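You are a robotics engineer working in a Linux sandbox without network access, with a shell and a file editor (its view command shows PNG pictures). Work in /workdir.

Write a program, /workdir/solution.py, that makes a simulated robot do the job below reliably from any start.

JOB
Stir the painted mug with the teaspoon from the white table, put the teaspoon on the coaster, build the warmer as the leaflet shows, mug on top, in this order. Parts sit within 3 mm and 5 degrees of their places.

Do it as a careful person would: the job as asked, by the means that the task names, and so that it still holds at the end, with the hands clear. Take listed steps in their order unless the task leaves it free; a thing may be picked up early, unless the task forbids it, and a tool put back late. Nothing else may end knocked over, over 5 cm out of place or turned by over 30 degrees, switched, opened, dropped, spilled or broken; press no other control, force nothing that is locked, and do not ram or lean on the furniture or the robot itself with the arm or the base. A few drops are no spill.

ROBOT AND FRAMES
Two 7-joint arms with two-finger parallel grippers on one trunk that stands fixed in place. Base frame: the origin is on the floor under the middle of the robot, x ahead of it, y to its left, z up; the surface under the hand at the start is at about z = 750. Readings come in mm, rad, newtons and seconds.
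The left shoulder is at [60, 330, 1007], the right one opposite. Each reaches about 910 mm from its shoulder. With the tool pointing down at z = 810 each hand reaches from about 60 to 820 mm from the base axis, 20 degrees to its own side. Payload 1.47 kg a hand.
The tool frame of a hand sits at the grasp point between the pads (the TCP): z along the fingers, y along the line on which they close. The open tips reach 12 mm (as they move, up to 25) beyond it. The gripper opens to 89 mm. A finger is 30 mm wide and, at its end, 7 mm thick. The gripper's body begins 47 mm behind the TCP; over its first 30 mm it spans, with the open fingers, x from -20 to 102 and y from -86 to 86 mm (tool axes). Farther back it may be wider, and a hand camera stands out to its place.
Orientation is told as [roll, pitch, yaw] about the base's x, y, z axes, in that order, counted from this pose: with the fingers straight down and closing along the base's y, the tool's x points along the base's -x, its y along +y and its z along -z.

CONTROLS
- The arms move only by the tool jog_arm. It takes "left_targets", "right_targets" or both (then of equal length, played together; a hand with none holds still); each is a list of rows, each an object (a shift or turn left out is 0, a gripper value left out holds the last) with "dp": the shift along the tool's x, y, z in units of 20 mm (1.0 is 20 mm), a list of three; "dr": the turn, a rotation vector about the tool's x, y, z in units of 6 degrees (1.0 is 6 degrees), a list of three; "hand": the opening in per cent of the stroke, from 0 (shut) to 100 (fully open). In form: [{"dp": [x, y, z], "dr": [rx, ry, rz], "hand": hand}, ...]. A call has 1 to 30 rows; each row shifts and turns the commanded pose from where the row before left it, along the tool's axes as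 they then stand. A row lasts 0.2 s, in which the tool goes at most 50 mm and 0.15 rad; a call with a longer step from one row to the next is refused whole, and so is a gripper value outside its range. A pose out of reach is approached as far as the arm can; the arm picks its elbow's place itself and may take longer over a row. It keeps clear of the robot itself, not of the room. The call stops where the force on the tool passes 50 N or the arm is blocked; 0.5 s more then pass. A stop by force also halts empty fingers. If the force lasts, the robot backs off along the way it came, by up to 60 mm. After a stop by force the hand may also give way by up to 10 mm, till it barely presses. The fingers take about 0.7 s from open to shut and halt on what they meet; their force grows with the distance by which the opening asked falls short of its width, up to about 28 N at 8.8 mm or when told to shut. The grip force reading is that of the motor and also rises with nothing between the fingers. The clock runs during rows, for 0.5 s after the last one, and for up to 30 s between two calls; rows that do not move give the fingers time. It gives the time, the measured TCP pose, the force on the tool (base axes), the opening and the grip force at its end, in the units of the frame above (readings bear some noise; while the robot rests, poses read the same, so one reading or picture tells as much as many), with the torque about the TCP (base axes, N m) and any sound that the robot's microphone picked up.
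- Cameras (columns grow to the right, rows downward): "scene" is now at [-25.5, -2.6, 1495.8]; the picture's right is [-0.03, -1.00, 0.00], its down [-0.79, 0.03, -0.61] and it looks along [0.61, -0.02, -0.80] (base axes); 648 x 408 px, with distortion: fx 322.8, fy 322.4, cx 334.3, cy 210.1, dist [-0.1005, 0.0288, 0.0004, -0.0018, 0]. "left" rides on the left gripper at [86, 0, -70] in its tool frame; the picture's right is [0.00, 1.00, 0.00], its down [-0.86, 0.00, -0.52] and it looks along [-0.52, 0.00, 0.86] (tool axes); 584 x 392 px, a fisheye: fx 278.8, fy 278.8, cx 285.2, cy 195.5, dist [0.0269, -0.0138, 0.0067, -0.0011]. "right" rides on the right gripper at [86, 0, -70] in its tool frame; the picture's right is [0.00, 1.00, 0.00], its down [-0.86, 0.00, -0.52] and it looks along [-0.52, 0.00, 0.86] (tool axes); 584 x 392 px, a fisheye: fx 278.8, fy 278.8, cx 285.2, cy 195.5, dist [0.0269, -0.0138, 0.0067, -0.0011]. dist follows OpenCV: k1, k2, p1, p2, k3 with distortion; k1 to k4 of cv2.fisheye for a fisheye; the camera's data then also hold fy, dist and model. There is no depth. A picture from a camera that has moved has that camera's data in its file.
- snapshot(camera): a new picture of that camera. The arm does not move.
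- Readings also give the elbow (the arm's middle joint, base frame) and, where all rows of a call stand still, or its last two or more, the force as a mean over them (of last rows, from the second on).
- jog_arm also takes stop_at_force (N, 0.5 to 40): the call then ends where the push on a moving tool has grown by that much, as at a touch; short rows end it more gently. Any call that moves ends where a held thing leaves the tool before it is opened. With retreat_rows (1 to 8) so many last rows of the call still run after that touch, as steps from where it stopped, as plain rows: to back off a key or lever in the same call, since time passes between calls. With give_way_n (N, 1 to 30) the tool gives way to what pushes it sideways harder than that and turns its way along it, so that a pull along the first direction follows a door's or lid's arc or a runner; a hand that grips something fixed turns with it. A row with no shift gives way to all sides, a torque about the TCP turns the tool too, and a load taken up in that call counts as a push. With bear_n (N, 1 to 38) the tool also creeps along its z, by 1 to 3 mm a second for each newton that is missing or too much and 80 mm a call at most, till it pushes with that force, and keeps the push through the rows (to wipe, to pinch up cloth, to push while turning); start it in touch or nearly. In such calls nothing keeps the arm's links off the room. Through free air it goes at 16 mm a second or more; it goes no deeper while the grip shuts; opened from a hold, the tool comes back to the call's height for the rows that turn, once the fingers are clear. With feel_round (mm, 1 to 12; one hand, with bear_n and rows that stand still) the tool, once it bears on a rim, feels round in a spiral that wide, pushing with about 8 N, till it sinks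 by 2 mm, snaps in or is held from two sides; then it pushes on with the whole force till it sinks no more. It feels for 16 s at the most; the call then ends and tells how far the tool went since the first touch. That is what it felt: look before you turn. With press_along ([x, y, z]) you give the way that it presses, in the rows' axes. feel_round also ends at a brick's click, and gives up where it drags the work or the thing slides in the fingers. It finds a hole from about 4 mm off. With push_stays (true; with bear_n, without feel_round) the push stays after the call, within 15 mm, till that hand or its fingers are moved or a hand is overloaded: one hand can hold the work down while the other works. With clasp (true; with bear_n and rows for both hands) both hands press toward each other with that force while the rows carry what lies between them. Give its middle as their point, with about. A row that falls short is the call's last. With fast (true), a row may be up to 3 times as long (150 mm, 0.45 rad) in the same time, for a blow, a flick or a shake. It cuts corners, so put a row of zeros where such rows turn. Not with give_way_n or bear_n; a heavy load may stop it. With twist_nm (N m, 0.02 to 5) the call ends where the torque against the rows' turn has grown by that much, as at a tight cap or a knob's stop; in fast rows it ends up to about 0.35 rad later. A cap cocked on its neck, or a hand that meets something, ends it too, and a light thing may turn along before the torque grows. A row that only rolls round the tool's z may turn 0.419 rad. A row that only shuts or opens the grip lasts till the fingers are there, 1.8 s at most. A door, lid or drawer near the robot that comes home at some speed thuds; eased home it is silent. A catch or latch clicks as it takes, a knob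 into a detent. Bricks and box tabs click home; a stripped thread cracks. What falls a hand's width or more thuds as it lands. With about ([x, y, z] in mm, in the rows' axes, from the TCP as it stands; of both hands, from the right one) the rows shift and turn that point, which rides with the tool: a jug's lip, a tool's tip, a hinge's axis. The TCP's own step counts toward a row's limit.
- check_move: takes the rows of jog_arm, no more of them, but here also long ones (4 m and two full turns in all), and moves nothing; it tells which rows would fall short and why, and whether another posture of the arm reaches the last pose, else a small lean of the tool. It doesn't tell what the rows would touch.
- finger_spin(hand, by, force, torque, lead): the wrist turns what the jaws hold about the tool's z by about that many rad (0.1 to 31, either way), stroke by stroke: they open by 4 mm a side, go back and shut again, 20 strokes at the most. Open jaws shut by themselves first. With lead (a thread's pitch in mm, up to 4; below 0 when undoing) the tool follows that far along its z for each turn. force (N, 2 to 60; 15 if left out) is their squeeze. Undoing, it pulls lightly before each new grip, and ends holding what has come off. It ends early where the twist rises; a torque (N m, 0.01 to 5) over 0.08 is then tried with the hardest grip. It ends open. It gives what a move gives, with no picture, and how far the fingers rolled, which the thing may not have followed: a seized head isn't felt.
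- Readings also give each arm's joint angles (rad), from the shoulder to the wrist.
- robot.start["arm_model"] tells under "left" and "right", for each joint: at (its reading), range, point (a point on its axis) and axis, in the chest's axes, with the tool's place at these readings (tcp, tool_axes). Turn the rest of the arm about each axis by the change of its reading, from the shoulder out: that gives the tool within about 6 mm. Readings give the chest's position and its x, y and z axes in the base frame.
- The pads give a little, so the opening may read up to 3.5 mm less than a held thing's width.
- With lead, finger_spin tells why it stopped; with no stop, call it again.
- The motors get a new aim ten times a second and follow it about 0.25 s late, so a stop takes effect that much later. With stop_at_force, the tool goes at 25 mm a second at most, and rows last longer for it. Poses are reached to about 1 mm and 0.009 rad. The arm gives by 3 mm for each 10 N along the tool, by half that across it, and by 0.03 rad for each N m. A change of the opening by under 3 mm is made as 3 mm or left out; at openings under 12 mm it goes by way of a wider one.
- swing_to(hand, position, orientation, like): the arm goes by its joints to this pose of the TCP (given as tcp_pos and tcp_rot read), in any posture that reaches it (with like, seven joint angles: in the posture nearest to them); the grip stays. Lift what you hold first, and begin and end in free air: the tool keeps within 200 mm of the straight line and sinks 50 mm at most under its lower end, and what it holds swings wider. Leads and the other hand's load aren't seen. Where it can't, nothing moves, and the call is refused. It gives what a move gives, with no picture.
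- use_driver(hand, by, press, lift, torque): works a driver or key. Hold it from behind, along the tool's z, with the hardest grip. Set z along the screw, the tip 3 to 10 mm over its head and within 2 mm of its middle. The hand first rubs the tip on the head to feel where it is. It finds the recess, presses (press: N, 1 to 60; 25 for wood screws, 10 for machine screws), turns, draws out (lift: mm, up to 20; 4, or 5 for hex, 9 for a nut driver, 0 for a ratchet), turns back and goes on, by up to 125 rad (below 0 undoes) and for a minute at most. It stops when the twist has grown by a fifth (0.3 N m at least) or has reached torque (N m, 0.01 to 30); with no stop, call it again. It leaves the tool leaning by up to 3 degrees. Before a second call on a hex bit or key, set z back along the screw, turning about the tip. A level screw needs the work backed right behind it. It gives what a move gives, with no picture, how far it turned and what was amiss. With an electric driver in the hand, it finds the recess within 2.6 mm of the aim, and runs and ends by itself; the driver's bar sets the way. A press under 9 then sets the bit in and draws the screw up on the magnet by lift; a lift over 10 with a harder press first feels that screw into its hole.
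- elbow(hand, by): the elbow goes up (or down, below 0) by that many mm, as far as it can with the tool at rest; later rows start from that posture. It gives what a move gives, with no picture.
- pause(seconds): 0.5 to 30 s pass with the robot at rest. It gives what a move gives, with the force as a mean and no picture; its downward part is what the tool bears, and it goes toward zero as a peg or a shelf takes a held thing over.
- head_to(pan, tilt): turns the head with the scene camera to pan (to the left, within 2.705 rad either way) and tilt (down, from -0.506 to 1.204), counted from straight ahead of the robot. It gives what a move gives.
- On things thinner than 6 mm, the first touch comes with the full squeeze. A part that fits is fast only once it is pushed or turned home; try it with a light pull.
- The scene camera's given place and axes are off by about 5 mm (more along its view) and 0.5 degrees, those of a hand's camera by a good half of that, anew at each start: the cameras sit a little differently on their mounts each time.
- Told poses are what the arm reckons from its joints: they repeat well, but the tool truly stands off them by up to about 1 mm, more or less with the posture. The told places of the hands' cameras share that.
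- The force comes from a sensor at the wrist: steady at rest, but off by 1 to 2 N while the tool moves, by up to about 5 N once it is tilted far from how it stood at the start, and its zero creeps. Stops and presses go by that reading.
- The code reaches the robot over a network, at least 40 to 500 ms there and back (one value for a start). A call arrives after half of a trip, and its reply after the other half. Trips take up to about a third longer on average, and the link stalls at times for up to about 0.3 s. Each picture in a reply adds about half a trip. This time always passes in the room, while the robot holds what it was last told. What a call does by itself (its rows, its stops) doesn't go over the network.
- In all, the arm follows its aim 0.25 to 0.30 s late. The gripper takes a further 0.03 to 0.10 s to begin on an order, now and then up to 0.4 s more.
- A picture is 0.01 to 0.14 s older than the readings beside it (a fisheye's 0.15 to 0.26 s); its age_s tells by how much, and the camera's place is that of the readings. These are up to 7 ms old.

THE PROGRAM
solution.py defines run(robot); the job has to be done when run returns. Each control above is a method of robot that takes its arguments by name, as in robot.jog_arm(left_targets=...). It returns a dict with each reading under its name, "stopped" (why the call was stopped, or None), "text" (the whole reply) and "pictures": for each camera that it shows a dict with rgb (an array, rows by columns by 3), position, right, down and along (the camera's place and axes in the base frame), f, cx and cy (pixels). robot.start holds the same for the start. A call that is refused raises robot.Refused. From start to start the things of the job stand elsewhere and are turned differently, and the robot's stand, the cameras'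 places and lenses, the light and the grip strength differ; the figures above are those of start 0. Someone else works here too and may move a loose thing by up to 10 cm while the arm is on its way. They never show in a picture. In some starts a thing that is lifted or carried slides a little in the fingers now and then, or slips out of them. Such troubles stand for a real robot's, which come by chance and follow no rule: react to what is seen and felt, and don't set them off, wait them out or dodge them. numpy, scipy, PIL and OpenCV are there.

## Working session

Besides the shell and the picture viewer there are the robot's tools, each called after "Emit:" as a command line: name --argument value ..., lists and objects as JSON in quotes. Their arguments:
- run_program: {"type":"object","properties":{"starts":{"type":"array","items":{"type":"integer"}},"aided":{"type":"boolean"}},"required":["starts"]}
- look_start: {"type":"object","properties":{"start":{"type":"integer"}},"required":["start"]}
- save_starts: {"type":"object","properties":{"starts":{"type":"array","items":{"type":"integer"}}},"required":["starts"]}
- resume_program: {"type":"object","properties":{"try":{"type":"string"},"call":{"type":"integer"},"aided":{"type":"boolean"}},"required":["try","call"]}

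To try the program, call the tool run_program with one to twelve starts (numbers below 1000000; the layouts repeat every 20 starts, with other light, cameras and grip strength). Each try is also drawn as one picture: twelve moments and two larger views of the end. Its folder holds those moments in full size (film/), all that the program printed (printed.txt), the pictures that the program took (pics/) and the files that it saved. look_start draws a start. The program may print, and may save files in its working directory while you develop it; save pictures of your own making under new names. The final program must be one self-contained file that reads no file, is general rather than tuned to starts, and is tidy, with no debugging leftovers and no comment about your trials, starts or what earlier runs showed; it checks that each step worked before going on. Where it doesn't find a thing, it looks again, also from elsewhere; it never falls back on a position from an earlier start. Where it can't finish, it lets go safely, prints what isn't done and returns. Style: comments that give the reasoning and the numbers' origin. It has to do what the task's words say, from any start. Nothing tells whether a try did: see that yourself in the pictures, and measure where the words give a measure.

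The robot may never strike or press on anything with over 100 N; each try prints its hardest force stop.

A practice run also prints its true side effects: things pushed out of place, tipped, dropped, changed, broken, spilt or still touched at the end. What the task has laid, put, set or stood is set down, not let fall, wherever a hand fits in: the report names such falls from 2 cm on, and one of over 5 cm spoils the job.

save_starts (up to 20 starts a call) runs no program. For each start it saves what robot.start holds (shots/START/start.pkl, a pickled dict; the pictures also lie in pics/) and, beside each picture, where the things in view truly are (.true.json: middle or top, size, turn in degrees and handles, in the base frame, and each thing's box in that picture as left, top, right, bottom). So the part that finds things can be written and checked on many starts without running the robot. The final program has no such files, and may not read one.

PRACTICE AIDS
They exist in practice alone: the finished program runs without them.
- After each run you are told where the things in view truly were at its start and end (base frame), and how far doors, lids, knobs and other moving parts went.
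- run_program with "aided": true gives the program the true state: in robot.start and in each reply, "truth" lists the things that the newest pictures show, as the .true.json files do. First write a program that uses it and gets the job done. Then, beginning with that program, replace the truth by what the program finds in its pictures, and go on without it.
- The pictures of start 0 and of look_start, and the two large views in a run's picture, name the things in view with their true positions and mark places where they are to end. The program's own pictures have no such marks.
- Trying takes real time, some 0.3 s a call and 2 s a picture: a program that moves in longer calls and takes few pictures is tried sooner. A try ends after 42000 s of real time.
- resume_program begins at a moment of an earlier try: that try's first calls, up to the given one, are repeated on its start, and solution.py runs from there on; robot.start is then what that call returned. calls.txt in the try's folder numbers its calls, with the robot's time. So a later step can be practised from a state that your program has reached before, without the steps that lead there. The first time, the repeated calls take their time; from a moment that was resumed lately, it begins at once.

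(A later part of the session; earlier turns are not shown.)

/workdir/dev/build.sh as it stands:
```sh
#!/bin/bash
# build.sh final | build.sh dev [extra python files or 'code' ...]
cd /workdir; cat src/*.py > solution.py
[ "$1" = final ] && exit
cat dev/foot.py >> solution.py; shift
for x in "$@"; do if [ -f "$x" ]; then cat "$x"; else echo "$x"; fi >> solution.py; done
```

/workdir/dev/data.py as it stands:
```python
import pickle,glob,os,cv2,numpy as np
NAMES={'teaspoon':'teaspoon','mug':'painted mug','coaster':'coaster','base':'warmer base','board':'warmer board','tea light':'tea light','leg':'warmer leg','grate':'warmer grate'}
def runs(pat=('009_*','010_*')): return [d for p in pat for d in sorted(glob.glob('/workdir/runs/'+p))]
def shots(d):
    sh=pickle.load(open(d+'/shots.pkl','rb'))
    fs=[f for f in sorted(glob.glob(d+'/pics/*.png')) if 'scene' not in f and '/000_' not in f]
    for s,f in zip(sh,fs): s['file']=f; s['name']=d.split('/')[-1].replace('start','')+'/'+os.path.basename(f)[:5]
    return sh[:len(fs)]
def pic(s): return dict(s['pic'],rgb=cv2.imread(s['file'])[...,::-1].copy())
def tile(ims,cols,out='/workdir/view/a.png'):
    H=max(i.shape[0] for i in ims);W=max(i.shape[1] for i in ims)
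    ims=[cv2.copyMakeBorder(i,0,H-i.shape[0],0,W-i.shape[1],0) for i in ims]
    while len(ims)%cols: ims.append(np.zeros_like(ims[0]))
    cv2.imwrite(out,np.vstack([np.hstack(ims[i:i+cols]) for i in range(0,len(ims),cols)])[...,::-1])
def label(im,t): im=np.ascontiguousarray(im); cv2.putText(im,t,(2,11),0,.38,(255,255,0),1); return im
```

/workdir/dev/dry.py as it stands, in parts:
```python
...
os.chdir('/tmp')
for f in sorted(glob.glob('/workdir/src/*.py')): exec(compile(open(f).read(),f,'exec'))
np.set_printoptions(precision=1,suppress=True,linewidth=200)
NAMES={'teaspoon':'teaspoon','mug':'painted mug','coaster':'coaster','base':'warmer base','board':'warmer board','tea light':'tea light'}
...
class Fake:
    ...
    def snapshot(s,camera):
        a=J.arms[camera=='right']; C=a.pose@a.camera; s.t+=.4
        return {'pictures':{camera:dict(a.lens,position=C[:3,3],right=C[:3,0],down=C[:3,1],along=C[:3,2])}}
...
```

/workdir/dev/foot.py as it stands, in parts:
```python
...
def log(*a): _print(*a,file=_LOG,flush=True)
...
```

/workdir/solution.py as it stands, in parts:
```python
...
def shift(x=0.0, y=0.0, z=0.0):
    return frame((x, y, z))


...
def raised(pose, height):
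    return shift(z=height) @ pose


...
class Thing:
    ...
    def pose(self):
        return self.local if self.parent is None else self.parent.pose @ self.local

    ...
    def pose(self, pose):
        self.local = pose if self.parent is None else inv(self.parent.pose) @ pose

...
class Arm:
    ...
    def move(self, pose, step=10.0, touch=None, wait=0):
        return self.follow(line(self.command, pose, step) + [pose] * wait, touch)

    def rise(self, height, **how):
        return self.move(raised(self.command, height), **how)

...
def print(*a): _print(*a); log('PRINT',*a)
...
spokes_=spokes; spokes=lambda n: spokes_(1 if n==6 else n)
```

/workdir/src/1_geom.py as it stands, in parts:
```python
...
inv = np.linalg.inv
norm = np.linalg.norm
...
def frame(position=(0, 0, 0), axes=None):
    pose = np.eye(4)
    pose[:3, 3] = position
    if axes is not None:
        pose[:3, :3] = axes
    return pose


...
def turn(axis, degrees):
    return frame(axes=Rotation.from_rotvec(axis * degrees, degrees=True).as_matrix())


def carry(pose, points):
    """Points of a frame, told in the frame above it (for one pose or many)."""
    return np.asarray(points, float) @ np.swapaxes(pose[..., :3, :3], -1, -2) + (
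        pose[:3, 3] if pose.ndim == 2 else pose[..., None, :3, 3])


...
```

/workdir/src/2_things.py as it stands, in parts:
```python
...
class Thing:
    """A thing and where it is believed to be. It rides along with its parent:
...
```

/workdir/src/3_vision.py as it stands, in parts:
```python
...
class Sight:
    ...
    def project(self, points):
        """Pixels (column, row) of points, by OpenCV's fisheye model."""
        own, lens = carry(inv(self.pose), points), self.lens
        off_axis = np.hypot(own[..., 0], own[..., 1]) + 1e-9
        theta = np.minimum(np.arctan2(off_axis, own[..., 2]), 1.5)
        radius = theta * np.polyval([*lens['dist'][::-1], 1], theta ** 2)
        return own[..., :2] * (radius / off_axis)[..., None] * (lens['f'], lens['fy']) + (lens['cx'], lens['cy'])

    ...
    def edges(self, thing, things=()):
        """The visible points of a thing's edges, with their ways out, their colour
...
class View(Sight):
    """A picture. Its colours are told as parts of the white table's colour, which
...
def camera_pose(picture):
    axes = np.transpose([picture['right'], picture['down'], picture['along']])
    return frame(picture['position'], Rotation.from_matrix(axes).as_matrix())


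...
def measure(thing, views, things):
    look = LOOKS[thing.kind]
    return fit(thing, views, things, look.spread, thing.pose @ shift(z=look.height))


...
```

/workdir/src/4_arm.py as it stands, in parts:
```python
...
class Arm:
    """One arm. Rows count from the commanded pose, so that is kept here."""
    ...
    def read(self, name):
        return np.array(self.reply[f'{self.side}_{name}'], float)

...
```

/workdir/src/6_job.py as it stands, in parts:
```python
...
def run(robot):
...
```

Emit:
run_program --starts '[100,101,103,105,109,111,112,114]' --aided true

```text
start 100: the program ran to its end; ended at 216 s after 128 calls; force stops 0; side effects: none; picture: runs/013_start100/film.png
truly, at the start (base frame, mm): teaspoon middle [462.0, 1.0, 757.0], turned 44.0 degrees; painted mug middle [549.0, 145.0, 801.0], turned -6.0 degrees; coaster middle [616.0, -244.0, 753.0], turned -38.0 degrees; warmer base middle [633.0, -31.0, 759.0], turned 0.0 degrees; warmer leg middle [542.0, 347.0, 793.0], turned -90.0 degrees; warmer leg middle [582.0, 347.0, 793.0], turned -90.0 degrees; warmer leg middle [542.0, 311.0, 793.0], turned -90.0 degrees; warmer leg middle [582.0, 311.0, 793.0], turned -90.0 degrees; tea light middle [546.0, 252.0, 769.0], turned 8.0 degrees; warmer grate middle [675.0, 305.0, 775.0], turned -90.0 degrees; warmer board middle [630.0, 305.0, 762.0], turned -90.0 degrees
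truly, at the end (base frame, mm): teaspoon middle [609.0, -242.0, 762.0], turned -15.0 degrees; painted mug middle [549.0, 145.0, 801.0], turned -6.0 degrees; coaster middle [616.0, -244.0, 753.0], turned -38.0 degrees; warmer base middle [633.0, -31.0, 759.0], turned 0.0 degrees; warmer leg middle [542.0, 347.0, 793.0], turned -90.0 degrees; warmer leg middle [582.0, 347.0, 793.0], turned -90.0 degrees; warmer leg middle [542.0, 311.0, 793.0], turned -90.0 degrees; warmer leg middle [582.0, 311.0, 793.0], turned -90.0 degrees; tea light middle [546.0, 252.0, 769.0], turned 8.0 degrees; warmer grate middle [675.0, 305.0, 775.0], turned -90.0 degrees; kitchen scale tare button middle [572.0, 590.0, 769.0], slid to -0.0 (shut 0.0, open 2.0)
truly, parts that move: kitchen scale tare button slides from 0 (shut) to 2 (open) mm: -0 at the start, -0 to -0 on the way, -0 at the end; syrup bottle flip lid turns from 0 (shut) to 150 (open) degrees: -0 at the start, -0 to -0 on the way, -0 at the end
the tea light has been moved; trying again
the tea light has been moved; trying again
the tea light has been moved; trying again
the tea light has been moved; trying again
Stopped: the tea light has been moved. Not done: the tea light, leg 1, leg 2, leg 3, leg 4, the grate, the mug on top.

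start 101: the program ran to its end; ended at 875 s after 637 calls; force stops 0; side effects: none; picture: runs/013_start101/film.png
truly, at the start (base frame, mm): teaspoon middle [413.0, -48.0, 757.0], turned -73.0 degrees; painted mug middle [426.0, 108.0, 801.0], turned -149.0 degrees; coaster middle [578.0, -279.0, 753.0], turned 135.0 degrees; warmer base middle [573.0, -47.0, 759.0], turned -77.0 degrees; warmer leg middle [492.0, 297.0, 793.0], turned -90.0 degrees; warmer leg middle [532.0, 297.0, 793.0], turned -90.0 degrees; warmer leg middle [492.0, 261.0, 793.0], turned -90.0 degrees; warmer leg middle [532.0, 261.0, 793.0], turned -90.0 degrees; tea light middle [470.0, 212.0, 768.0], turned 1.0 degrees; warmer grate middle [625.0, 255.0, 775.0], turned -90.0 degrees; warmer board middle [580.0, 255.0, 762.0], turned -90.0 degrees; lid middle [685.0, 375.0, 849.0], turned -75.0 degrees; carob jar middle [685.0, 375.0, 801.0], turned -75.0 degrees
truly, at the end (base frame, mm): teaspoon middle [577.0, -275.0, 763.0], turned -75.0 degrees; painted mug middle [578.0, -71.0, 870.0], turned -78.0 degrees; coaster middle [577.0, -279.0, 753.0], turned 136.0 degrees; warmer base middle [572.0, -52.0, 759.0], turned -77.0 degrees; warmer leg middle [623.0, -85.0, 789.0], turned 1.0 degrees; warmer leg middle [539.0, -104.0, 789.0], turned 58.0 degrees; warmer leg middle [520.0, -19.0, 789.0], turned -47.0 degrees; tea light middle [573.0, -52.0, 765.0], turned 42.0 degrees; warmer grate middle [573.0, -53.0, 825.0], turned -167.0 degrees; kitchen scale tare button middle [522.0, 540.0, 769.0], slid to -0.0 (shut 0.0, open 2.0); kitchen scale middle [605.0, 600.0, 759.0], turned -87.0 degrees
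truly, parts that move: kitchen scale tare button slides from 0 (shut) to 2 (open) mm: -0 at the start, -0 to -0 on the way, -0 at the end; syrup bottle flip lid turns from 0 (shut) to 150 (open) degrees: -0 at the start, -0 to -0 on the way, -0 at the end
the leg does not go down into its place; trying again
the leg does not go down into its place; trying again
the leg does not go down into its place; trying again
the leg does not go down into its place; trying again
the right arm fell short; trying again
the right arm fell short; trying again

start 103: the program ran to its end; ended at 747 s after 418 calls; force stops 0; side effects: none; picture: runs/013_start103/film.png
truly, at the start (base frame, mm): teaspoon middle [612.0, -210.0, 757.0], turned 1.0 degrees; painted mug middle [661.0, 44.0, 801.0], turned -3.0 degrees; coaster middle [638.0, -351.0, 753.0], turned 78.0 degrees; warmer base middle [668.0, -97.0, 759.0], turned -74.0 degrees; warmer leg middle [570.0, 241.0, 793.0], turned -96.0 degrees; warmer leg middle [610.0, 236.0, 793.0], turned -96.0 degrees; warmer leg middle [566.0, 205.0, 793.0], turned -96.0 degrees; warmer leg middle [606.0, 201.0, 793.0], turned -96.0 degrees; tea light middle [584.0, 161.0, 769.0], turned -96.0 degrees; warmer grate middle [698.0, 185.0, 775.0], turned -96.0 degrees
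truly, at the end (base frame, mm): teaspoon middle [639.0, -345.0, 763.0], turned -75.0 degrees; painted mug middle [661.0, 44.0, 801.0], turned -3.0 degrees; coaster middle [637.0, -351.0, 753.0], turned 78.0 degrees; warmer base middle [667.0, -98.0, 759.0], turned -74.0 degrees; warmer leg middle [570.0, 241.0, 793.0], turned -96.0 degrees; warmer leg middle [610.0, 237.0, 793.0], turned -96.0 degrees; warmer leg middle [566.0, 206.0, 793.0], turned -96.0 degrees; warmer leg middle [606.0, 201.0, 793.0], turned -96.0 degrees; tea light middle [666.0, -99.0, 765.0], turned -127.0 degrees; warmer grate middle [698.0, 185.0, 775.0], turned -96.0 degrees
truly, parts that move: kitchen scale tare button slides from 0 (shut) to 2 (open) mm: -0 at the start, -0 to -0 on the way, -0 at the end; syrup bottle flip lid turns from 0 (shut) to 150 (open) degrees: -0 at the start, -0 to -0 on the way, -0 at the end
the mug is nowhere to be seen; trying again
the mug is nowhere to be seen; trying again
the mug is nowhere to be seen; trying again
the mug is nowhere to be seen; trying again
the left arm fell short; trying again
the left arm fell short; trying again
the left arm fell short; trying again
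the left arm fell short; trying again
Stopped: the left arm fell short. Not done: leg 1, leg 2, leg 3, leg 4, the grate, the mug on top.

start 105: the program ran to its end; ended at 260 s after 148 calls; force stops 0; side effects: none; picture: runs/013_start105/film.png
truly, at the start (base frame, mm): teaspoon middle [687.0, -380.0, 757.0], turned 15.0 degrees; painted mug middle [689.0, -70.0, 801.0], turned -70.0 degrees; coaster middle [526.0, -376.0, 753.0], turned 33.0 degrees; warmer base middle [621.0, -225.0, 759.0], turned 87.0 degrees; warmer leg middle [592.0, 147.0, 793.0], turned -90.0 degrees; warmer leg middle [632.0, 147.0, 793.0], turned -90.0 degrees; warmer leg middle [592.0, 111.0, 793.0], turned -90.0 degrees; warmer leg middle [632.0, 111.0, 793.0], turned -90.0 degrees; tea light middle [578.0, 38.0, 767.0], turned -156.0 degrees; warmer grate middle [725.0, 105.0, 775.0], turned -90.0 degrees
truly, at the end (base frame, mm): teaspoon middle [525.0, -380.0, 763.0], turned 89.0 degrees; painted mug middle [689.0, -70.0, 801.0], turned -70.0 degrees; coaster middle [528.0, -376.0, 753.0], turned 33.0 degrees; warmer base middle [621.0, -225.0, 759.0], turned 87.0 degrees; warmer leg middle [592.0, 147.0, 793.0], turned -90.0 degrees; warmer leg middle [632.0, 147.0, 793.0], turned -90.0 degrees; warmer leg middle [592.0, 111.0, 793.0], turned -90.0 degrees; warmer leg middle [632.0, 111.0, 793.0], turned -90.0 degrees; tea light middle [620.0, -224.0, 765.0], turned -158.0 degrees; warmer grate middle [725.0, 105.0, 775.0], turned -90.0 degrees
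truly, parts that move: kitchen scale tare button slides from 0 (shut) to 2 (open) mm: -0 at the start, -0 to -0 on the way, -0 at the end; syrup bottle flip lid turns from 0 (shut) to 150 (open) degrees: -0 at the start, -0 to -0 on the way, -0 at the end
the mug has been moved; trying again
the leg has been moved; trying again
no hand has the reach and the room for the leg; trying again
no hand has the reach and the room for the leg; trying again
no hand has the reach and the room for the leg; trying again
Stopped: no hand has the reach and the room for the leg. Not done: leg 1, leg 2, leg 3, leg 4, the grate, the mug on top.

start 109: the program ran to its end; ended at 674 s after 390 calls; force stops 0; side effects: none; picture: runs/013_start109/film.png
truly, at the start (base frame, mm): teaspoon middle [403.0, -201.0, 757.0], turned 103.0 degrees; painted mug middle [568.0, -61.0, 801.0], turned 164.0 degrees; coaster middle [578.0, -456.0, 753.0], turned 78.0 degrees; warmer base middle [562.0, -254.0, 759.0], turned 37.0 degrees; warmer leg middle [492.0, 147.0, 793.0], turned -90.0 degrees; warmer leg middle [532.0, 147.0, 793.0], turned -90.0 degrees; warmer leg middle [492.0, 111.0, 793.0], turned -90.0 degrees; warmer leg middle [532.0, 111.0, 793.0], turned -90.0 degrees; tea light middle [514.0, 69.0, 769.0], turned -90.0 degrees; warmer grate middle [625.0, 105.0, 775.0], turned -90.0 degrees
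truly, at the end (base frame, mm): teaspoon middle [576.0, -450.0, 762.0], turned -75.0 degrees; painted mug middle [568.0, -61.0, 801.0], turned 164.0 degrees; coaster middle [577.0, -456.0, 753.0], turned 78.0 degrees; warmer base middle [559.0, -255.0, 759.0], turned 36.0 degrees; warmer leg middle [569.0, -195.0, 789.0], turned -143.0 degrees; warmer leg middle [532.0, 147.0, 793.0], turned -90.0 degrees; warmer leg middle [619.0, -264.0, 789.0], turned 47.0 degrees; warmer leg middle [549.0, -315.0, 789.0], turned 81.0 degrees; tea light middle [560.0, -255.0, 765.0], turned -54.0 degrees; warmer grate middle [625.0, 105.0, 775.0], turned -90.0 degrees; napkin middle [611.0, -627.0, 752.0], its own corners [[539.0, -541.0, 751.0], [536.0, -553.0, 752.0], [544.0, -550.0, 753.0], [546.0, -550.0, 755.0]], 27% lying open; kitchen scale tare button middle [522.0, 390.0, 769.0], slid to -0.0 (shut 0.0, open 2.0)
truly, parts that move: kitchen scale tare button slides from 0 (shut) to 2 (open) mm: -0 at the start, -0 to -0 on the way, -0 at the end; syrup bottle flip lid turns from 0 (shut) to 150 (open) degrees: -0 at the start, -0 to -0 on the way, -0 at the end
the right arm fell short; trying again
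the leg has been moved; trying again
the leg has been moved; trying again
the leg has been moved; trying again
no hand has the reach and the room for the leg; trying again
no hand has the reach and the room for the leg; trying again
no hand has the reach and the room for the leg; trying again
no hand has the reach and the room for the leg; trying again
Stopped: no hand has the reach and the room for the leg. Not done: leg 4, the grate, the mug on top.

start 111: the program ran to its end; ended at 461 s after 292 calls; force stops 0; side effects: none; picture: runs/013_start111/film.png
truly, at the start (base frame, mm): teaspoon middle [640.0, -106.0, 757.0], turned -179.0 degrees; painted mug middle [675.0, 134.0, 801.0], turned -72.0 degrees; coaster middle [594.0, -228.0, 753.0], turned 162.0 degrees; warmer base middle [645.0, -15.0, 759.0], turned -90.0 degrees; warmer leg middle [592.0, 347.0, 793.0], turned -90.0 degrees; warmer leg middle [632.0, 347.0, 793.0], turned -90.0 degrees; warmer leg middle [592.0, 311.0, 793.0], turned -90.0 degrees; warmer leg middle [632.0, 311.0, 793.0], turned -90.0 degrees; tea light middle [591.0, 239.0, 767.0], turned -13.0 degrees; warmer grate middle [725.0, 305.0, 775.0], turned -90.0 degrees; warmer board middle [680.0, 305.0, 762.0], turned -90.0 degrees
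truly, at the end (base frame, mm): teaspoon middle [589.0, -231.0, 762.0], turned 30.0 degrees; painted mug middle [675.0, 134.0, 801.0], turned -72.0 degrees; coaster middle [594.0, -228.0, 753.0], turned 162.0 degrees; warmer base middle [644.0, -12.0, 759.0], turned -88.0 degrees; warmer leg middle [685.0, 33.0, 789.0], turned -133.0 degrees; warmer leg middle [632.0, 347.0, 793.0], turned -90.0 degrees; warmer leg middle [688.0, -54.0, 789.0], turned 120.0 degrees; warmer leg middle [632.0, 311.0, 793.0], turned -90.0 degrees; tea light middle [643.0, -11.0, 765.0], turned 4.0 degrees; warmer grate middle [725.0, 305.0, 775.0], turned -90.0 degrees
truly, parts that move: kitchen scale tare button slides from 0 (shut) to 2 (open) mm: -0 at the start, -0 to -0 on the way, -0 at the end; syrup bottle flip lid turns from 0 (shut) to 150 (open) degrees: -0 at the start, -0 to -0 on the way, -0 at the end
the tea light has been moved; trying again
the tea light has been moved; trying again
the leg does not go down into its place; trying again
the left arm fell short; trying again
no hand has the reach and the room for the leg; trying again
no hand has the reach and the room for the leg; trying again
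no hand has the reach and the room for the leg; trying again
no hand has the reach and the room for the leg; trying again
Stopped: no hand has the reach and the room for the leg. Not done: leg 3, leg 4, the grate, the mug on top.

start 112: the program ran to its end; ended at 493 s after 329 calls; force stops 0; side effects: none; picture: runs/013_start112/film.png
truly, at the start (base frame, mm): teaspoon middle [463.0, 116.0, 757.0], turned -64.0 degrees; painted mug middle [601.0, 96.0, 801.0], turned -150.0 degrees; coaster middle [566.0, -240.0, 753.0], turned 108.0 degrees; warmer base middle [633.0, -70.0, 759.0], turned -89.0 degrees; warmer leg middle [542.0, 297.0, 793.0], turned -90.0 degrees; warmer leg middle [582.0, 297.0, 793.0], turned -90.0 degrees; warmer leg middle [542.0, 261.0, 793.0], turned -90.0 degrees; warmer leg middle [582.0, 261.0, 793.0], turned -90.0 degrees; tea light middle [564.0, 219.0, 769.0], turned -90.0 degrees; warmer grate middle [675.0, 255.0, 775.0], turned -90.0 degrees
truly, at the end (base frame, mm): teaspoon middle [567.0, -235.0, 762.0], turned -90.0 degrees; painted mug middle [601.0, 96.0, 801.0], turned -150.0 degrees; coaster middle [569.0, -240.0, 753.0], turned 108.0 degrees; warmer base middle [628.0, -73.0, 759.0], turned -86.0 degrees; warmer leg middle [674.0, -113.0, 789.0], turned -12.0 degrees; warmer leg middle [582.0, 296.0, 793.0], turned -90.0 degrees; warmer leg middle [542.0, 259.0, 793.0], turned -91.0 degrees; warmer leg middle [582.0, 260.0, 793.0], turned -90.0 degrees; tea light middle [627.0, -72.0, 765.0], turned 139.0 degrees; warmer grate middle [675.0, 254.0, 775.0], turned -90.0 degrees
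truly, parts that move: kitchen scale tare button slides from 0 (shut) to 2 (open) mm: -0 at the start, -0 to -0 on the way, -0 at the end; syrup bottle flip lid turns from 0 (shut) to 150 (open) degrees: -0 at the start, -0 to -0 on the way, -0 at the end
the mug has been moved; trying again
the leg has been moved; trying again
the leg has been moved; trying again
the leg has been moved; trying again
the leg has been moved; trying again
the right arm fell short; trying again
the right arm fell short; trying again
the right arm fell short; trying again
the right arm fell short; trying again
Stopped: the right arm fell short. Not done: leg 2, leg 3, leg 4, the grate, the mug on top.

start 114: the program ran to its end; ended at 418 s after 269 calls; force stops 0; side effects: none; picture: runs/013_start114/film.png
truly, at the start (base frame, mm): teaspoon middle [576.0, 53.0, 757.0], turned 86.0 degrees; painted mug middle [721.0, 30.0, 801.0], turned -69.0 degrees; coaster middle [739.0, -344.0, 753.0], turned -114.0 degrees; warmer base middle [668.0, -158.0, 759.0], turned 5.0 degrees; warmer leg middle [618.0, 248.0, 793.0], turned -91.0 degrees; warmer leg middle [658.0, 247.0, 793.0], turned -91.0 degrees; warmer leg middle [617.0, 212.0, 793.0], turned -91.0 degrees; warmer leg middle [657.0, 211.0, 793.0], turned -91.0 degrees; tea light middle [639.0, 170.0, 769.0], turned -91.0 degrees; warmer grate middle [750.0, 204.0, 775.0], turned -91.0 degrees
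truly, at the end (base frame, mm): teaspoon middle [737.0, -341.0, 763.0], turned -61.0 degrees; painted mug middle [721.0, 30.0, 801.0], turned -69.0 degrees; coaster middle [741.0, -344.0, 753.0], turned -114.0 degrees; warmer base middle [664.0, -154.0, 759.0], turned 6.0 degrees; warmer leg middle [711.0, -193.0, 789.0], turned -24.0 degrees; warmer leg middle [625.0, -202.0, 789.0], turned -8.0 degrees; warmer leg middle [702.0, -107.0, 789.0], turned -38.0 degrees; warmer leg middle [658.0, 211.0, 793.0], turned -91.0 degrees; tea light middle [663.0, -153.0, 765.0], turned 141.0 degrees; warmer grate middle [750.0, 204.0, 775.0], turned -91.0 degrees
truly, parts that move: kitchen scale tare button slides from 0 (shut) to 2 (open) mm: -0 at the start, -0 to -0 on the way, -0 at the end; syrup bottle flip lid turns from 0 (shut) to 150 (open) degrees: -0 at the start, -0 to -0 on the way, -0 at the end
the leg has been moved; trying again
the leg has been moved; trying again
the left arm fell short; trying again
no hand has the reach and the room for the leg; trying again
no hand has the reach and the room for the leg; trying again
no hand has the reach and the room for the leg; trying again
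no hand has the reach and the room for the leg; trying again
Stopped: no hand has the reach and the room for the leg. Not done: leg 4, the grate, the mug on top.
```

```bash
cd /workdir
cat > dev/vt.py <<'E'
# offline vision test helpers (exec it)
import sys,time,glob; sys.path.insert(0,'/workdir/dev')
from data import *
for _f in sorted(glob.glob('/workdir/src/*.py')): exec(compile(open(_f).read(),_f,'exec'))
np.set_printoptions(precision=2,suppress=True,linewidth=200)
MID={'teaspoon':(0,0,7),'mug':(18.5,0,51.5),'coaster':(0,0,3),'base':(0,0,9),'board':(0,0,12),'tea light':(0,0,11),'leg':(0,0,35),'grate':(0,0,9)}
class FakeArm:
    def __init__(s): s.mount_error=np.eye(4); s.load=None
    calibrate=Arm.calibrate
    def view(s,sh,load='auto'):
        if isinstance(load,str): load=sh['load'] and Thing(sh['load'][0],sh['load'][1].copy(),Thing('hand',sh['tool'],solids=[0]))
        p=pic(sh); s.lens=p; s.pose=sh['tool']; s.width=sh['width']; s.camera=inv(s.pose)@camera_pose(p); s.load=load
        v=View(s,p); v.raw=p['rgb']; v.name=sh['name']; return v
def true_pose(kind,t):
    c=np.array(t['centre']);yaw=t['yaw']+(90 if kind in('grate','board') else 0)
    return frame(c)@turn(Z,yaw)@frame(-np.array(MID[kind]))
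def true_things(sh):
    out=[]
    for k,n in NAMES.items():
        for t in sh['truth']:
            if t['name']==n: th=Thing(k,true_pose(k,t)); th.tilt=t['tilt']; th.centre=np.array(t['centre']); out.append(th)
    return out
def truth_of(sh,th):
    c=[t for t in true_things(sh) if t.kind==th.kind]
    return min(c,key=lambda t:norm(t.centre-carry(th.pose,MID[th.kind]))) if c else None
def believed(sh):
    """(things except the load, the thing looked at)"""
    T=[Thing(k,p.copy()) for k,p,_ in sh['things']]; i=[t for t in sh['tag'] if isinstance(t,int)]
    return [t for t,x in zip(T,sh['things']) if not x[2]],T[i[0]] if i else None
def draw(v,things,others=(),size=360,zoom=None,text='',dot=10):
    U=[v.project(v.edges(t,others)[0]) for t in things]; u=np.vstack(U)
    b=np.vstack([u]+([] if len(u)>20 else [v.project(carry(t.pose,t.skin)) for t in things]))
    c=(b.min(0)+b.max(0))/2; z=zoom or size/(np.ptp(b,axis=0).max()*1.15+16)
    M=np.array([[z,0,size/2-z*c[0]],[0,z,size/2-z*c[1]]]); im=cv2.warpAffine(np.clip(v.rgb**.8*200,0,255).astype(np.uint8),M,(size,size),flags=cv2.INTER_CUBIC)
    for p in u@M[:,:2].T+M[:,2]: cv2.circle(im,tuple(np.rint(p*16).astype(int)),dot,(0,255,0),-1,cv2.LINE_AA,4)
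    im=label(im,v.name); cv2.putText(im,text,(2,24),0,.38,(255,0,0),1); return im
def vec(P): return np.r_[P[:3,3],Rotation.from_matrix(P[:3,:3]).as_rotvec(degrees=True)]
def load_run(d):
    sh=shots(d); arms={}
    for side in('left','right'):
        a=arms[side]=FakeArm(); a.calibrate([a.view(s) for s in sh if s['side']==side and s['tag']=='survey'][:3])
    return sh,arms
E
grep "^MISS" runs/013*/log.txt | sed 's/  */ /g; s/runs.013_start//; s/.log.txt:MISS//; s/ \[.*moved 0.0 0.0//; s/ [0-9.]*s$//' | awk '{k=$1 $2; if(n[k]++<2) print}'; cat > /tmp/m1.py <<'E'
exec(open('/workdir/dev/vt.py').read())
import re
ims=[]; seen=collections.Counter()
for d in runs([sys.argv[1]+'_*']):
    sh,arms=load_run(d); last=None
    for l in open(d+'/log.txt'):
        m=re.search(r'snap (\d+)',l)
        if m: last=sh[int(m[1])]
        if l.startswith('MISS') and last['tag']!='survey':
            T,th=believed(last)
            if not l[5:].startswith(th.kind): continue
            seen[d,th.kind]+=1
            if seen[d,th.kind]>1: continue
            v=arms[last['side']].view(last); sc=measure(th,[v],T); ims.append(draw(v,[th],T,size=240,text='%.2f %s'%(sc,last['tag'][0]),dot=6))
tile(ims[:24],6)
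E
python3 /tmp/m1.py 013
```

```text
101 leg 1 views 1 guesses first 0.34 best 0.34 share 0.75 err [-0.3 -0.5 0. ] tilt 0/0
101 leg 2 views 1 guesses first 0.30 best 0.30 share 0.84 err [-0.2 -0.7 0.1] tilt 0/0
101 base 1 views 1 guesses first 0.00 best 0.00 share 0.00 err [-0.5 0.2 -0.4] tilt 0/0 dyaw -0.4
101 base 1 views 1 guesses first 0.00 best 0.00 share 0.00 err [-0.5 0.2 -0.4] tilt 0/0 dyaw -0.4
103 mug 6 views 25 guesses first 0.00 best 0.44 share 1.00 ERR [ -642.5 -44. -1749.5] tilt 0/0 dyaw 3.0
103 mug 12 views 25 guesses first 0.00 best 0.46 share 1.00 ERR [ -642.5 -44. -1749.5] tilt 0/0 dyaw 3.0
103 leg 1 views 1 guesses first 0.18 best 0.18 share 0.84 err [-1.3 -0.5 0.6] tilt 0/0
103 leg 2 views 1 guesses first 0.18 best 0.18 share 0.84 err [-1.4 -0.6 -0.3] tilt 0/0
105 mug 1 views 1 guesses first 0.45 best 0.45 share 0.31 err [-0.4 -0.1 -0.1] tilt 0/0 dyaw 1.0
105 leg 1 views 1 guesses first 0.35 best 0.35 share 0.75 err [-0.8 0.5 -1. ] tilt 0/0
105 leg 2 views 1 guesses first 0.22 best 0.22 share 0.84 err [-0.9 0.6 -1. ] tilt 0/0
109 leg 1 views 1 guesses first 0.30 best 0.30 share 0.84 err [-0.7 0.1 1.6] tilt 0/0
109 leg 2 views 1 guesses first 0.44 best 0.44 share 0.84 err [ 0.4 -0.1 0.3] tilt 0/0
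111 leg 1 views 1 guesses first 0.34 best 0.34 share 0.84 err [0.1 0.3 0.2] tilt 0/0
111 leg 1 views 1 guesses first 0.34 best 0.34 share 0.75 err [-0.9 0.1 0.3] tilt 0/0
112 mug 1 views 1 guesses first 0.47 best 0.47 share 0.55 ERR [15.6 -9.5 0.6] tilt 0/0 dyaw 59.6
112 leg 1 views 1 guesses first 0.40 best 0.40 share 0.83 err [ 0. -1.3 -0.8] tilt 1/0
112 leg 1 views 1 guesses first 0.41 best 0.41 share 0.82 err [ 0.2 -1.7 -0.8] tilt 1/0
114 leg 1 views 1 guesses first 0.37 best 0.37 share 0.84 err [ 0.2 -0.7 0.8] tilt 0/0
114 leg 1 views 1 guesses first 0.27 best 0.27 share 0.84 err [ 0.1 -1.2 0.9] tilt 1/0
```

View /workdir/view/a.png

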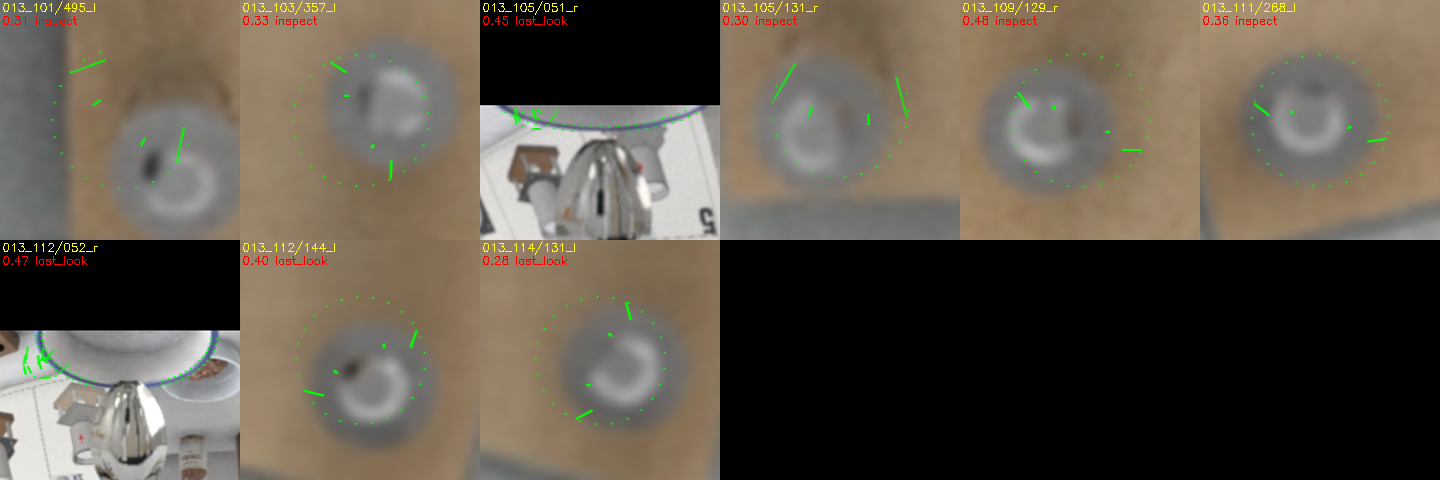

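```bash
cd /workdir && L(){ sed 's/  */ /g; s/\[ /[/g; s/ \]/]/g' runs/013_start$1/log.txt; }; L 112 | grep -E "^(LOC|MISS) mug" | cut -c1-170; L 100 | grep -E "^(LOC|MISS) tea l" | head -5| cut -c1-170; L 111 | grep -E "^(LOC|MISS) tea l" | head -5| cut -c1-170;  for s in 103 112 114; do echo; L $s | grep -m1 -B8 "fell short" | cut -c1-150; done
```

```text
LOC mug 6 views 25 guesses first 0.00 best 0.76 share 0.56 [617.2 105.2 749.] moved 1857.7 150.4 err [0.1 0.1 -0.5] tilt 0/0 dyaw -0.4 4.4s
LOC mug 1 views 25 guesses first 0.73 best 0.98 share 0.44 [616.7 105. 750.1] moved 1.2 60.0 ERR [15.6 -9.5 0.6] tilt 0/0 dyaw 59.6 0.6s
MISS mug 1 views 1 guesses first 0.47 best 0.47 share 0.55 [616.7 105. 750.1] moved 0.0 0.0 ERR [15.6 -9.5 0.6] tilt 0/0 dyaw 59.6 0.0s
LOC mug 1 views 25 guesses first 0.49 best 0.98 share 0.44 [616.4 104.3 750.] moved 0.7 30.0 ERR [6. -7.6 0.5] tilt 0/0 dyaw 29.6 0.5s
LOC mug 1 views 25 guesses first 0.48 best 0.99 share 0.43 [616.6 104.8 750.] moved 0.5 30.0 ERR [15.5 -9.7 0.5] tilt 0/0 dyaw 59.6 0.5s
LOC tea light 6 views 2 guesses first 0.04 best 0.93 share 0.00 [545.5 254.3 756.8] moved 1857.0 1.7 err [-0.5 2. -1.2] tilt 2/0 0.4s
LOC tea light 1 views 2 guesses first 1.00 best 1.00 share 1.00 [546.7 255.2 760.4] moved 3.9 3.8 err [0.5 2.2 2.4] tilt 5/0 0.0s
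LOC tea light 1 views 1 guesses first 0.77 best 0.77 share 1.00 [549.2 255. 761.2] moved 2.6 10.3 err [1.5 0.7 2.8] tilt 15/0 0.0s
LOC tea light 1 views 2 guesses first 1.00 best 1.00 share 1.00 [549.1 255.8 762.2] moved 1.3 3.7 ERR [1.7 2.1 3.9] tilt 12/0 0.0s
LOC tea light 1 views 1 guesses first 0.90 best 0.90 share 1.00 [549.3 257.3 762.7] moved 1.6 14.7 ERR [0.8 1.2 3.6] tilt 26/0 0.0s
LOC tea light 6 views 2 guesses first 0.04 best 0.93 share 0.00 [592.9 243. 758.1] moved 1871.2 20.2 err [1.4 0.2 1.4] tilt 20/23 0.5s
LOC tea light 1 views 2 guesses first 1.00 best 1.00 share 1.00 [591.7 239.3 759.7] moved 4.2 4.3 ERR [0.5 -2.7 3.3] tilt 16/23 0.0s
LOC tea light 1 views 1 guesses first 0.99 best 0.99 share 1.00 [593.7 242.7 758.6] moved 4.1 12.0 err [1.1 -1.1 1.4] tilt 27/23 0.0s
LOC tea light 1 views 2 guesses first 0.99 best 0.99 share 1.00 [588.4 243.1 761.2] moved 6.0 10.1 ERR [-2.3 -0.5 4.2] tilt 24/23 0.0s
LOC tea light 1 views 2 guesses first 1.00 best 1.00 share 1.00 [591.1 240.9 763.8] moved 4.3 4.2 ERR [-0. -2. 7.1] tilt 21/23 0.1s

grip leg ['0.69', '0.75'] [0. 0. 0.] 0.0 err [0.4 -1.5 -0.4] tilt 0/2
LOC base 1 views 1 guesses first 0.87 best 0.87 share 0.84 [664.4 -98.1 748.5] moved 0.6 0.0 err [-1.6 -0.1 -1.5] tilt 0/0 dyaw -0.7 0.0s
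 . 340 781 590.7 l 6 [694.8 -44.7 826.] h -44 t 12 F [-0.4 0.1 -0.3] w 12.2 j [15 60 -11 54 -10]
 . 341 786 594.2 l 14 [695.1 -45. 810.] h -44 t 12 F [-2.4 1.4 6.3] w 12.2 j [15 60 -12 52 -10]
 . 342 787 595.7 l 4 [695.4 -45.1 810.] h -44 t 12 F [-1.8 1.1 5.8] w 12.2 j [15 60 -12 52 -10]
 . 343 789 596.6 l elbow [695.5 -45.2 810.] h -44 t 12 F [-1.5 0.6 5.8] w 12.2 j [15 60 -12 52 -10]
 . 344 791 598.3 l 5 [695.2 -45.1 810.] h -45 t 12 F [-1.1 0.2 9.6] w 12.2 j [15 61 -12 51 -10]
 . 345 793 599.8 l 4 [695.3 -45.1 810.] h -45 t 12 F [-1.2 0.2 9.] w 12.2 j [15 61 -12 51 -10]
PRINT the left arm fell short; trying again

grip leg ['0.76', '0.76'] [0. -0. -0.] 0.0 err [-0.1 -0.3 0.] tilt 0/0
LOC base 1 views 1 guesses first 0.94 best 0.94 share 0.47 [633.1 -69.4 750.7] moved 0.9 0.2 err [0.1 0.6 0.7] tilt 0/0 dyaw 0.1 0.0s
 . 250 610 363.8 r 6 [671.2 -26. 826.9] h -14 t 24 F [0. -1. -0.6] w 12.0 j [-15 91 -13 33 56]
 . 251 615 367.2 r 14 [672. -25.4 809.3] h -14 t 24 F [-2. -1.8 4.6] w 12.0 j [-15 91 -13 31 56]
 . 252 617 368.6 r 4 [672.1 -25.3 809.3] h -14 t 24 F [-1.7 -1.8 4.4] w 12.0 j [-15 91 -13 31 56]
 . 253 618 369.4 r elbow [672.2 -25.3 809.3] h -14 t 24 F [-1.8 -1.8 4.5] w 12.0 j [-15 91 -13 31 56]
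 . 254 621 370.8 r 4 [672.1 -25.2 809.3] h -14 t 24 F [-2. -2.1 7.8] w 12.0 j [-15 91 -13 31 56]
 . 255 623 372.2 r 4 [672.2 -25.1 809.3] h -14 t 24 F [-2. -2.3 7.7] w 12.0 j [-15 91 -13 31 56]
PRINT the right arm fell short; trying again

 . 139 snap 26 ['last_look', 1, 'put', 'place']
grip leg ['0.22', '0.57'] [0. -0. 0.] 0.0 err [0.3 -1.5 -0.3] tilt 0/0
 . 140 386 219.6 l 6 [711.8 -191.7 824.4] h -70 t 48 F [-0.4 -0.3 -0.1] w 11.6 j [41 54 -7 23 -48]
 . 141 391 223.0 l 14 [712.3 -191.8 806.1] h -70 t 48 F [-1.5 0. 3.1] w 11.6 j [41 52 -7 23 -49]
 . 142 393 224.4 l 4 [712.3 -191.8 806.1] h -70 t 48 F [-0.9 -1. 3.8] w 11.6 j [41 52 -7 22 -49]
 . 143 395 225.7 l elbow [712. -192. 806.1] h -70 t 48 F [-0.7 -0.8 3.9] w 11.6 j [28 52 18 23 -62]
 . 144 397 227.1 l 4 [711.9 -192.2 806.1] h -70 t 48 F [-3.2 -0.3 6.9] w 11.6 j [28 52 18 23 -62]
 . 145 399 228.6 l 4 [712.1 -192.2 806.1] h -70 t 48 F [-2.6 -0.5 6.9] w 11.6 j [28 52 18 23 -62]
PRINT the left arm fell short; trying again
```

```bash
cd /workdir && cat > dev/L <<'E'
#!/bin/bash
sed 's/  */ /g; s/\[ /[/g; s/ \]/]/g; s/stopped in row \([0-9]*\) ([a-z]* hand):/@\1/; s/ [0-9]* views [0-9]* guesses//; s/ [0-9.]*s$//' /workdir/runs/$1_start$2/log.txt
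E
chmod +x dev/L; for d in runs/013*; do echo -n "${d#*start}: "; grep ^PUT $d/log.txt | sed 's/PUT //' | tr '\n' ','; echo; done; dev/L 013 101 | grep -m1 -B62 "does not go" | grep -v snap | grep -E "^(grip|SLID|LOC|MISS)|touch" | cut -c1-130 | head -30;  dev/L 013 101 | grep -E "^(grip|SLID|LOC|MISS|PLAN|PUT)" | tail -22 | cut -c1-150
```

```text
100: teaspoon 1,
101: teaspoon 1,tea light 1,leg 12,leg 1,leg 4,leg 10,grate 1,mug 1,
103: teaspoon 1,tea light 4,
105: teaspoon 1,tea light 2,
109: teaspoon 1,tea light 4,leg 1,leg 2,leg 3,
111: teaspoon 1,tea light 1,leg 6,leg 1,
112: teaspoon 1,tea light 4,leg 12,
114: teaspoon 1,tea light 1,leg 1,leg 5,leg 3,
LOC base first 0.98 best 0.98 share 0.92 [573.1 -47.8 749.5] moved 0.2 0.2 err [0.1 -0.8 -0.5] tilt 0/0 dyaw -0.0
grip leg ['0.71', '0.80'] [-0. -0. -0.] 0.0 err [1.6 -0.2 2.3] tilt 0/2
 . 119 483 207.4 l 14 [618.1 -81.4 822.8] h 13 t 48 F [-0.2 0.5 -0.2] w 11.5 j [-26 93 -52 30 105] @6 touch
grip leg ['0.72', '0.77'] [0. 0. 0.] 0.0 err [1.2 -0. 2.9] tilt 0/2
 . 123 491 211.6 l 14 [618.1 -81.2 822.7] h 13 t 48 F [0. 0.5 -0.3] w 11.5 j [-26 93 -52 30 105] @6 touch
grip leg ['0.66', '0.75'] [0. 0. 0.] 0.0 err [1.2 0.4 3.1] tilt 0/2
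 . 127 498 215.8 l 14 [616.8 -81.6 823.] h 13 t 48 F [-0.5 0.4 -0.6] w 11.5 j [-26 93 -52 30 105] @6 touch
grip leg ['0.64', '0.77'] [0. 0. 0.] 0.0 ERR [1.7 0.9 3.1] tilt 0/2
 . 131 505 220.0 l 14 [618.9 -81. 822.7] h 13 t 48 F [-0.3 0.2 -0.3] w 11.5 j [-26 93 -52 30 105] @6 touch
grip leg ['0.62', '0.83'] [0. 0. 0.] 0.0 err [1.6 0.5 3.1] tilt 0/2
 . 135 513 224.2 l 14 [617.8 -80.1 822.7] h 13 t 48 F [-0.5 0.6 -0.6] w 11.5 j [-26 93 -52 30 105] @6 touch
SLID leg ['0.60', '0.78'] [0.1 0.1 -3.1] 0.4 err [0.8 0.6 -0.] tilt 0/2
 . 139 521 228.6 l 14 [618.2 -82.5 822.8] h 13 t 48 F [-0.1 0.2 -1.] w 11.5 j [-26 93 -52 30 105] @8 touch
grip leg ['0.77', '0.76'] [0. 0. 0.] 0.0 err [1.3 -0.1 0.1] tilt 0/2
 . 143 528 233.0 l 14 [616.3 -80.4 823.] h 13 t 48 F [0.1 0.5 -0.3] w 11.5 j [-26 94 -52 29 106] @8 touch
grip leg ['0.72', '0.78'] [0. 0. 0.] 0.0 err [1.4 0.1 -0.7] tilt 0/2
 . 147 535 237.4 l 14 [619.6 -81.9 822.7] h 13 t 48 F [0. 0.1 -0.9] w 11.5 j [-26 93 -52 30 105] @8 touch
grip leg ['0.76', '0.80'] [0. 0. 0.] 0.0 err [1.7 0.1 -0.6] tilt 0/2
 . 151 539 241.8 l 14 [617.1 -82.7 822.9] h 13 t 48 F [-0.3 -0.1 -0.4] w 11.5 j [-26 93 -52 30 105] @7 touch
grip leg ['0.84', '0.79'] [0. 0. 0.] 0.0 err [1.1 0.6 0.1] tilt 0/3
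 . 155 544 246.2 l 14 [619.6 -79.7 822.6] h 13 t 48 F [0. 0.3 -0.6] w 11.5 j [-26 93 -52 29 105] @8 touch
grip leg ['0.75', '0.83'] [0. -0. 0.] 0.0 err [1.4 0.9 -0.1] tilt 0/3
 . 159 550 250.6 l 14 [615.7 -81.5 822.7] h 13 t 48 F [-0.2 0.6 -0.5] w 11.5 j [-26 94 -52 30 106] @8 touch
grip leg ['0.79', '0.78'] [0. 0. 0.] 0.0 err [1.4 0.7 -0.8] tilt 0/3
 . 163 556 255.3 l 14 [620.3 -80.2 822.7] h 13 t 48 F [-0.4 0.6 -0.6] w 11.5 j [-26 93 -52 29 105] @8 touch
PLAN grate left 0 12
LOC board first 0.82 best 0.82 share 0.83 [576.6 254.2 748.6] moved 1.5 0.2 err [-1.4 -0.8 -1.4] tilt 0/0 dyaw 0.2
LOC grate first 0.74 best 0.74 share 1.00 [622.7 254.1 765.5] moved 1.4 0.3 err [-0.3 -1. -0.5] tilt 0/0 dyaw 0.1
LOC grate first 0.72 best 0.72 share 0.93 [622.6 255.2 765.5] moved 1.1 0.5 err [-0.4 0.2 -0.5] tilt 0/0 dyaw -0.0
grip grate ['0.76', '0.76'] [0. -0. 0.] 0.0 err [-0.1 1.3 0.2] tilt 12/12 dyaw -0.3
LOC base first 0.88 best 0.88 share 0.38 [571.5 -51.8 749.6] moved 1.3 0.2 err [-0.5 0.2 -0.4] tilt 0/0 dyaw -0.4
grip grate ['0.73', '0.74'] [-0. 0. 0.] 0.0 err [-0.1 1.5 -0.] tilt 0/1 dyaw -0.3
PUT grate 1
MISS base first 0.00 best 0.00 share 0.00 [571.5 -51.8 749.6] moved 0.0 0.0 err [-0.5 0.2 -0.4] tilt 0/0 dyaw -0.4
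LOC grate first 0.69 best 0.69 share 0.94 [572.4 -53.2 815.6] moved 1.6 0.3 err [-0.6 -0.1 -0.4] tilt 0/0 dyaw -0.5
PLAN mug left 211 12
LOC mug first 0.74 best 0.74 share 1.00 [442. 116.4 749.5] moved 0.5 0.4 err [-0. -0.9 -0.] tilt 0/0 dyaw -0.8
LOC mug first 0.76 best 0.76 share 1.00 [441.8 116.9 750.1] moved 0.8 0.7 err [-0. -0.6 0.6] tilt 0/0 dyaw -0.1
grip mug ['0.51', '0.57'] [0. 0. 0.] 0.0 err [0.6 -0.9 3.2] tilt 0/0 dyaw -0.4
MISS base first 0.00 best 0.00 share 0.00 [571.5 -51.8 749.6] moved 0.0 0.0 err [-0.5 0.2 -0.4] tilt 0/0 dyaw -0.4
LOC grate first 0.70 best 0.70 share 0.60 [572.5 -53. 816.5] moved 0.9 0.1 err [-0.5 0. 0.5] tilt 0/0 dyaw -0.6
grip mug ['0.56', '0.62'] [0. -0. -0.] 0.0 err [0.7 -0.5 3.2] tilt 0/0 dyaw 0.6
LOC grate first 0.69 best 0.69 share 0.35 [572.7 -52.6 816.3] moved 0.4 0.3 err [-0.3 0.4 0.3] tilt 0/0 dyaw -0.5
PUT mug 1
MISS base first 0.00 best 0.00 share 0.00 [571.5 -51.8 749.6] moved 0.0 0.0 err [-0.5 0.2 -0.4] tilt 0/0 dyaw -0.4
LOC grate first 0.80 best 0.80 share 0.23 [572.7 -53.1 815.5] moved 1.2 0.1 err [-0.2 -0.1 -0.5] tilt 0/0 dyaw -0.5
LOC mug first 0.72 best 0.72 share 1.00 [572.8 -54. 818.9] moved 1.0 0.2 err [-1. -1.1 0.3] tilt 0/0 dyaw 0.3
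```

```bash
cd /workdir && dev/L 013 109 | grep -m1 -B9 "PUT leg" | cut -c1-130; sed -n '150,156p' runs/013_start109/calls.txt
```

```text
 . 168 497 291.3 r 6 [618.5 -264.2 848.2] h 216 t 0 F [-0.9 0.2 -0.7] w 11.6 j [-17 104 9 51 144]
 . 169 snap 35 ['last_look', 1, 'put', 'place']
SLID leg ['0.38', '0.48'] [-1.9 -1.6 1.4] 2.5 ERR [-0.5 -0.1 3.9] tilt 2/0
LOC base first 0.98 best 0.98 share 0.89 [558. -255.1 750.] moved 0.4 0.0 err [-1. -1.1 0.] tilt 0/0 dyaw 0.6
 . 170 501 293.7 r 6 [618.1 -264.5 825.5] h 217 t -2 F [-0.4 0. -0.7] w 11.6 j [-16 107 12 46 142]
 . 171 506 297.3 r 14 [618.2 -264. 810.1] h 217 t -2 F [-0.5 0.3 -0.4] w 11.6 j [-15 107 12 44 141] @14 touch
 . 172 508 298.4 r 1 [618.1 -264. 810.] h 217 t -2 F [-0.5 0.3 -0.2] w 25.6 j [-15 107 12 44 141]
 . 173 510 300.2 r 5 [618. -264.3 859.7] h 217 t -2 F [-0.4 0.7 -0.4] w 25.6 j [-17 106 10 50 143]
 . 174 511 301.5 r 1 [618.2 -264.3 860.] h 217 t -2 F [-0.3 0.9 -0.3] w 88.4 j [-17 106 10 50 143]
PUT leg 1
150 260.4 s jog_arm
151 260.6 s snapshot
152 261.2 s check_move
153 262.9 s jog_arm
154 263.1 s snapshot
155 265.3 s jog_arm
156 268.8 s jog_arm
```

```bash
cd /workdir && cat src/*.py > solution.py; cat >> solution.py <<'E'
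def run(robot):
    np.set_printoptions(precision=2,suppress=True,linewidth=200)
    robot.start=dict(robot.start); robot.start['pictures']=robot.snapshot(camera='right')['pictures']
    a=Arm(robot,'right'); P=a.command
    W=lambda:np.r_[a.read('contact_force'),a.read('torque')]
    for e in ((3,0),(-3,0),(0,3),(0,-3),(1.5,1.5),(-1.5,-1.5),(1.5,-1.5),(-1.5,1.5)):
        Q=shift(*e)@P; a.move(Q,wait=3); w0=W()
        a.move(raised(Q,-8),1.5,touch=4); z=a.pose[2,3]
        out=[]
        a.rise(-3.5,step=2,wait=3); w=W()-w0; p=a.pose[:3,3]; rz=768-p[2]
        r=np.array([rz*w[0]-1000*w[4],1000*w[3]+rz*w[1]])/w[2]
        a.move(Q,wait=3); w1=W()-w0
        b=[t['centre'] for t in robot.snapshot(camera='right')['truth'] if t['name']=='warmer base']
        print(e,z,'w',w,'r',r,'after',w1,b)
E
```

```text
(no output)
```

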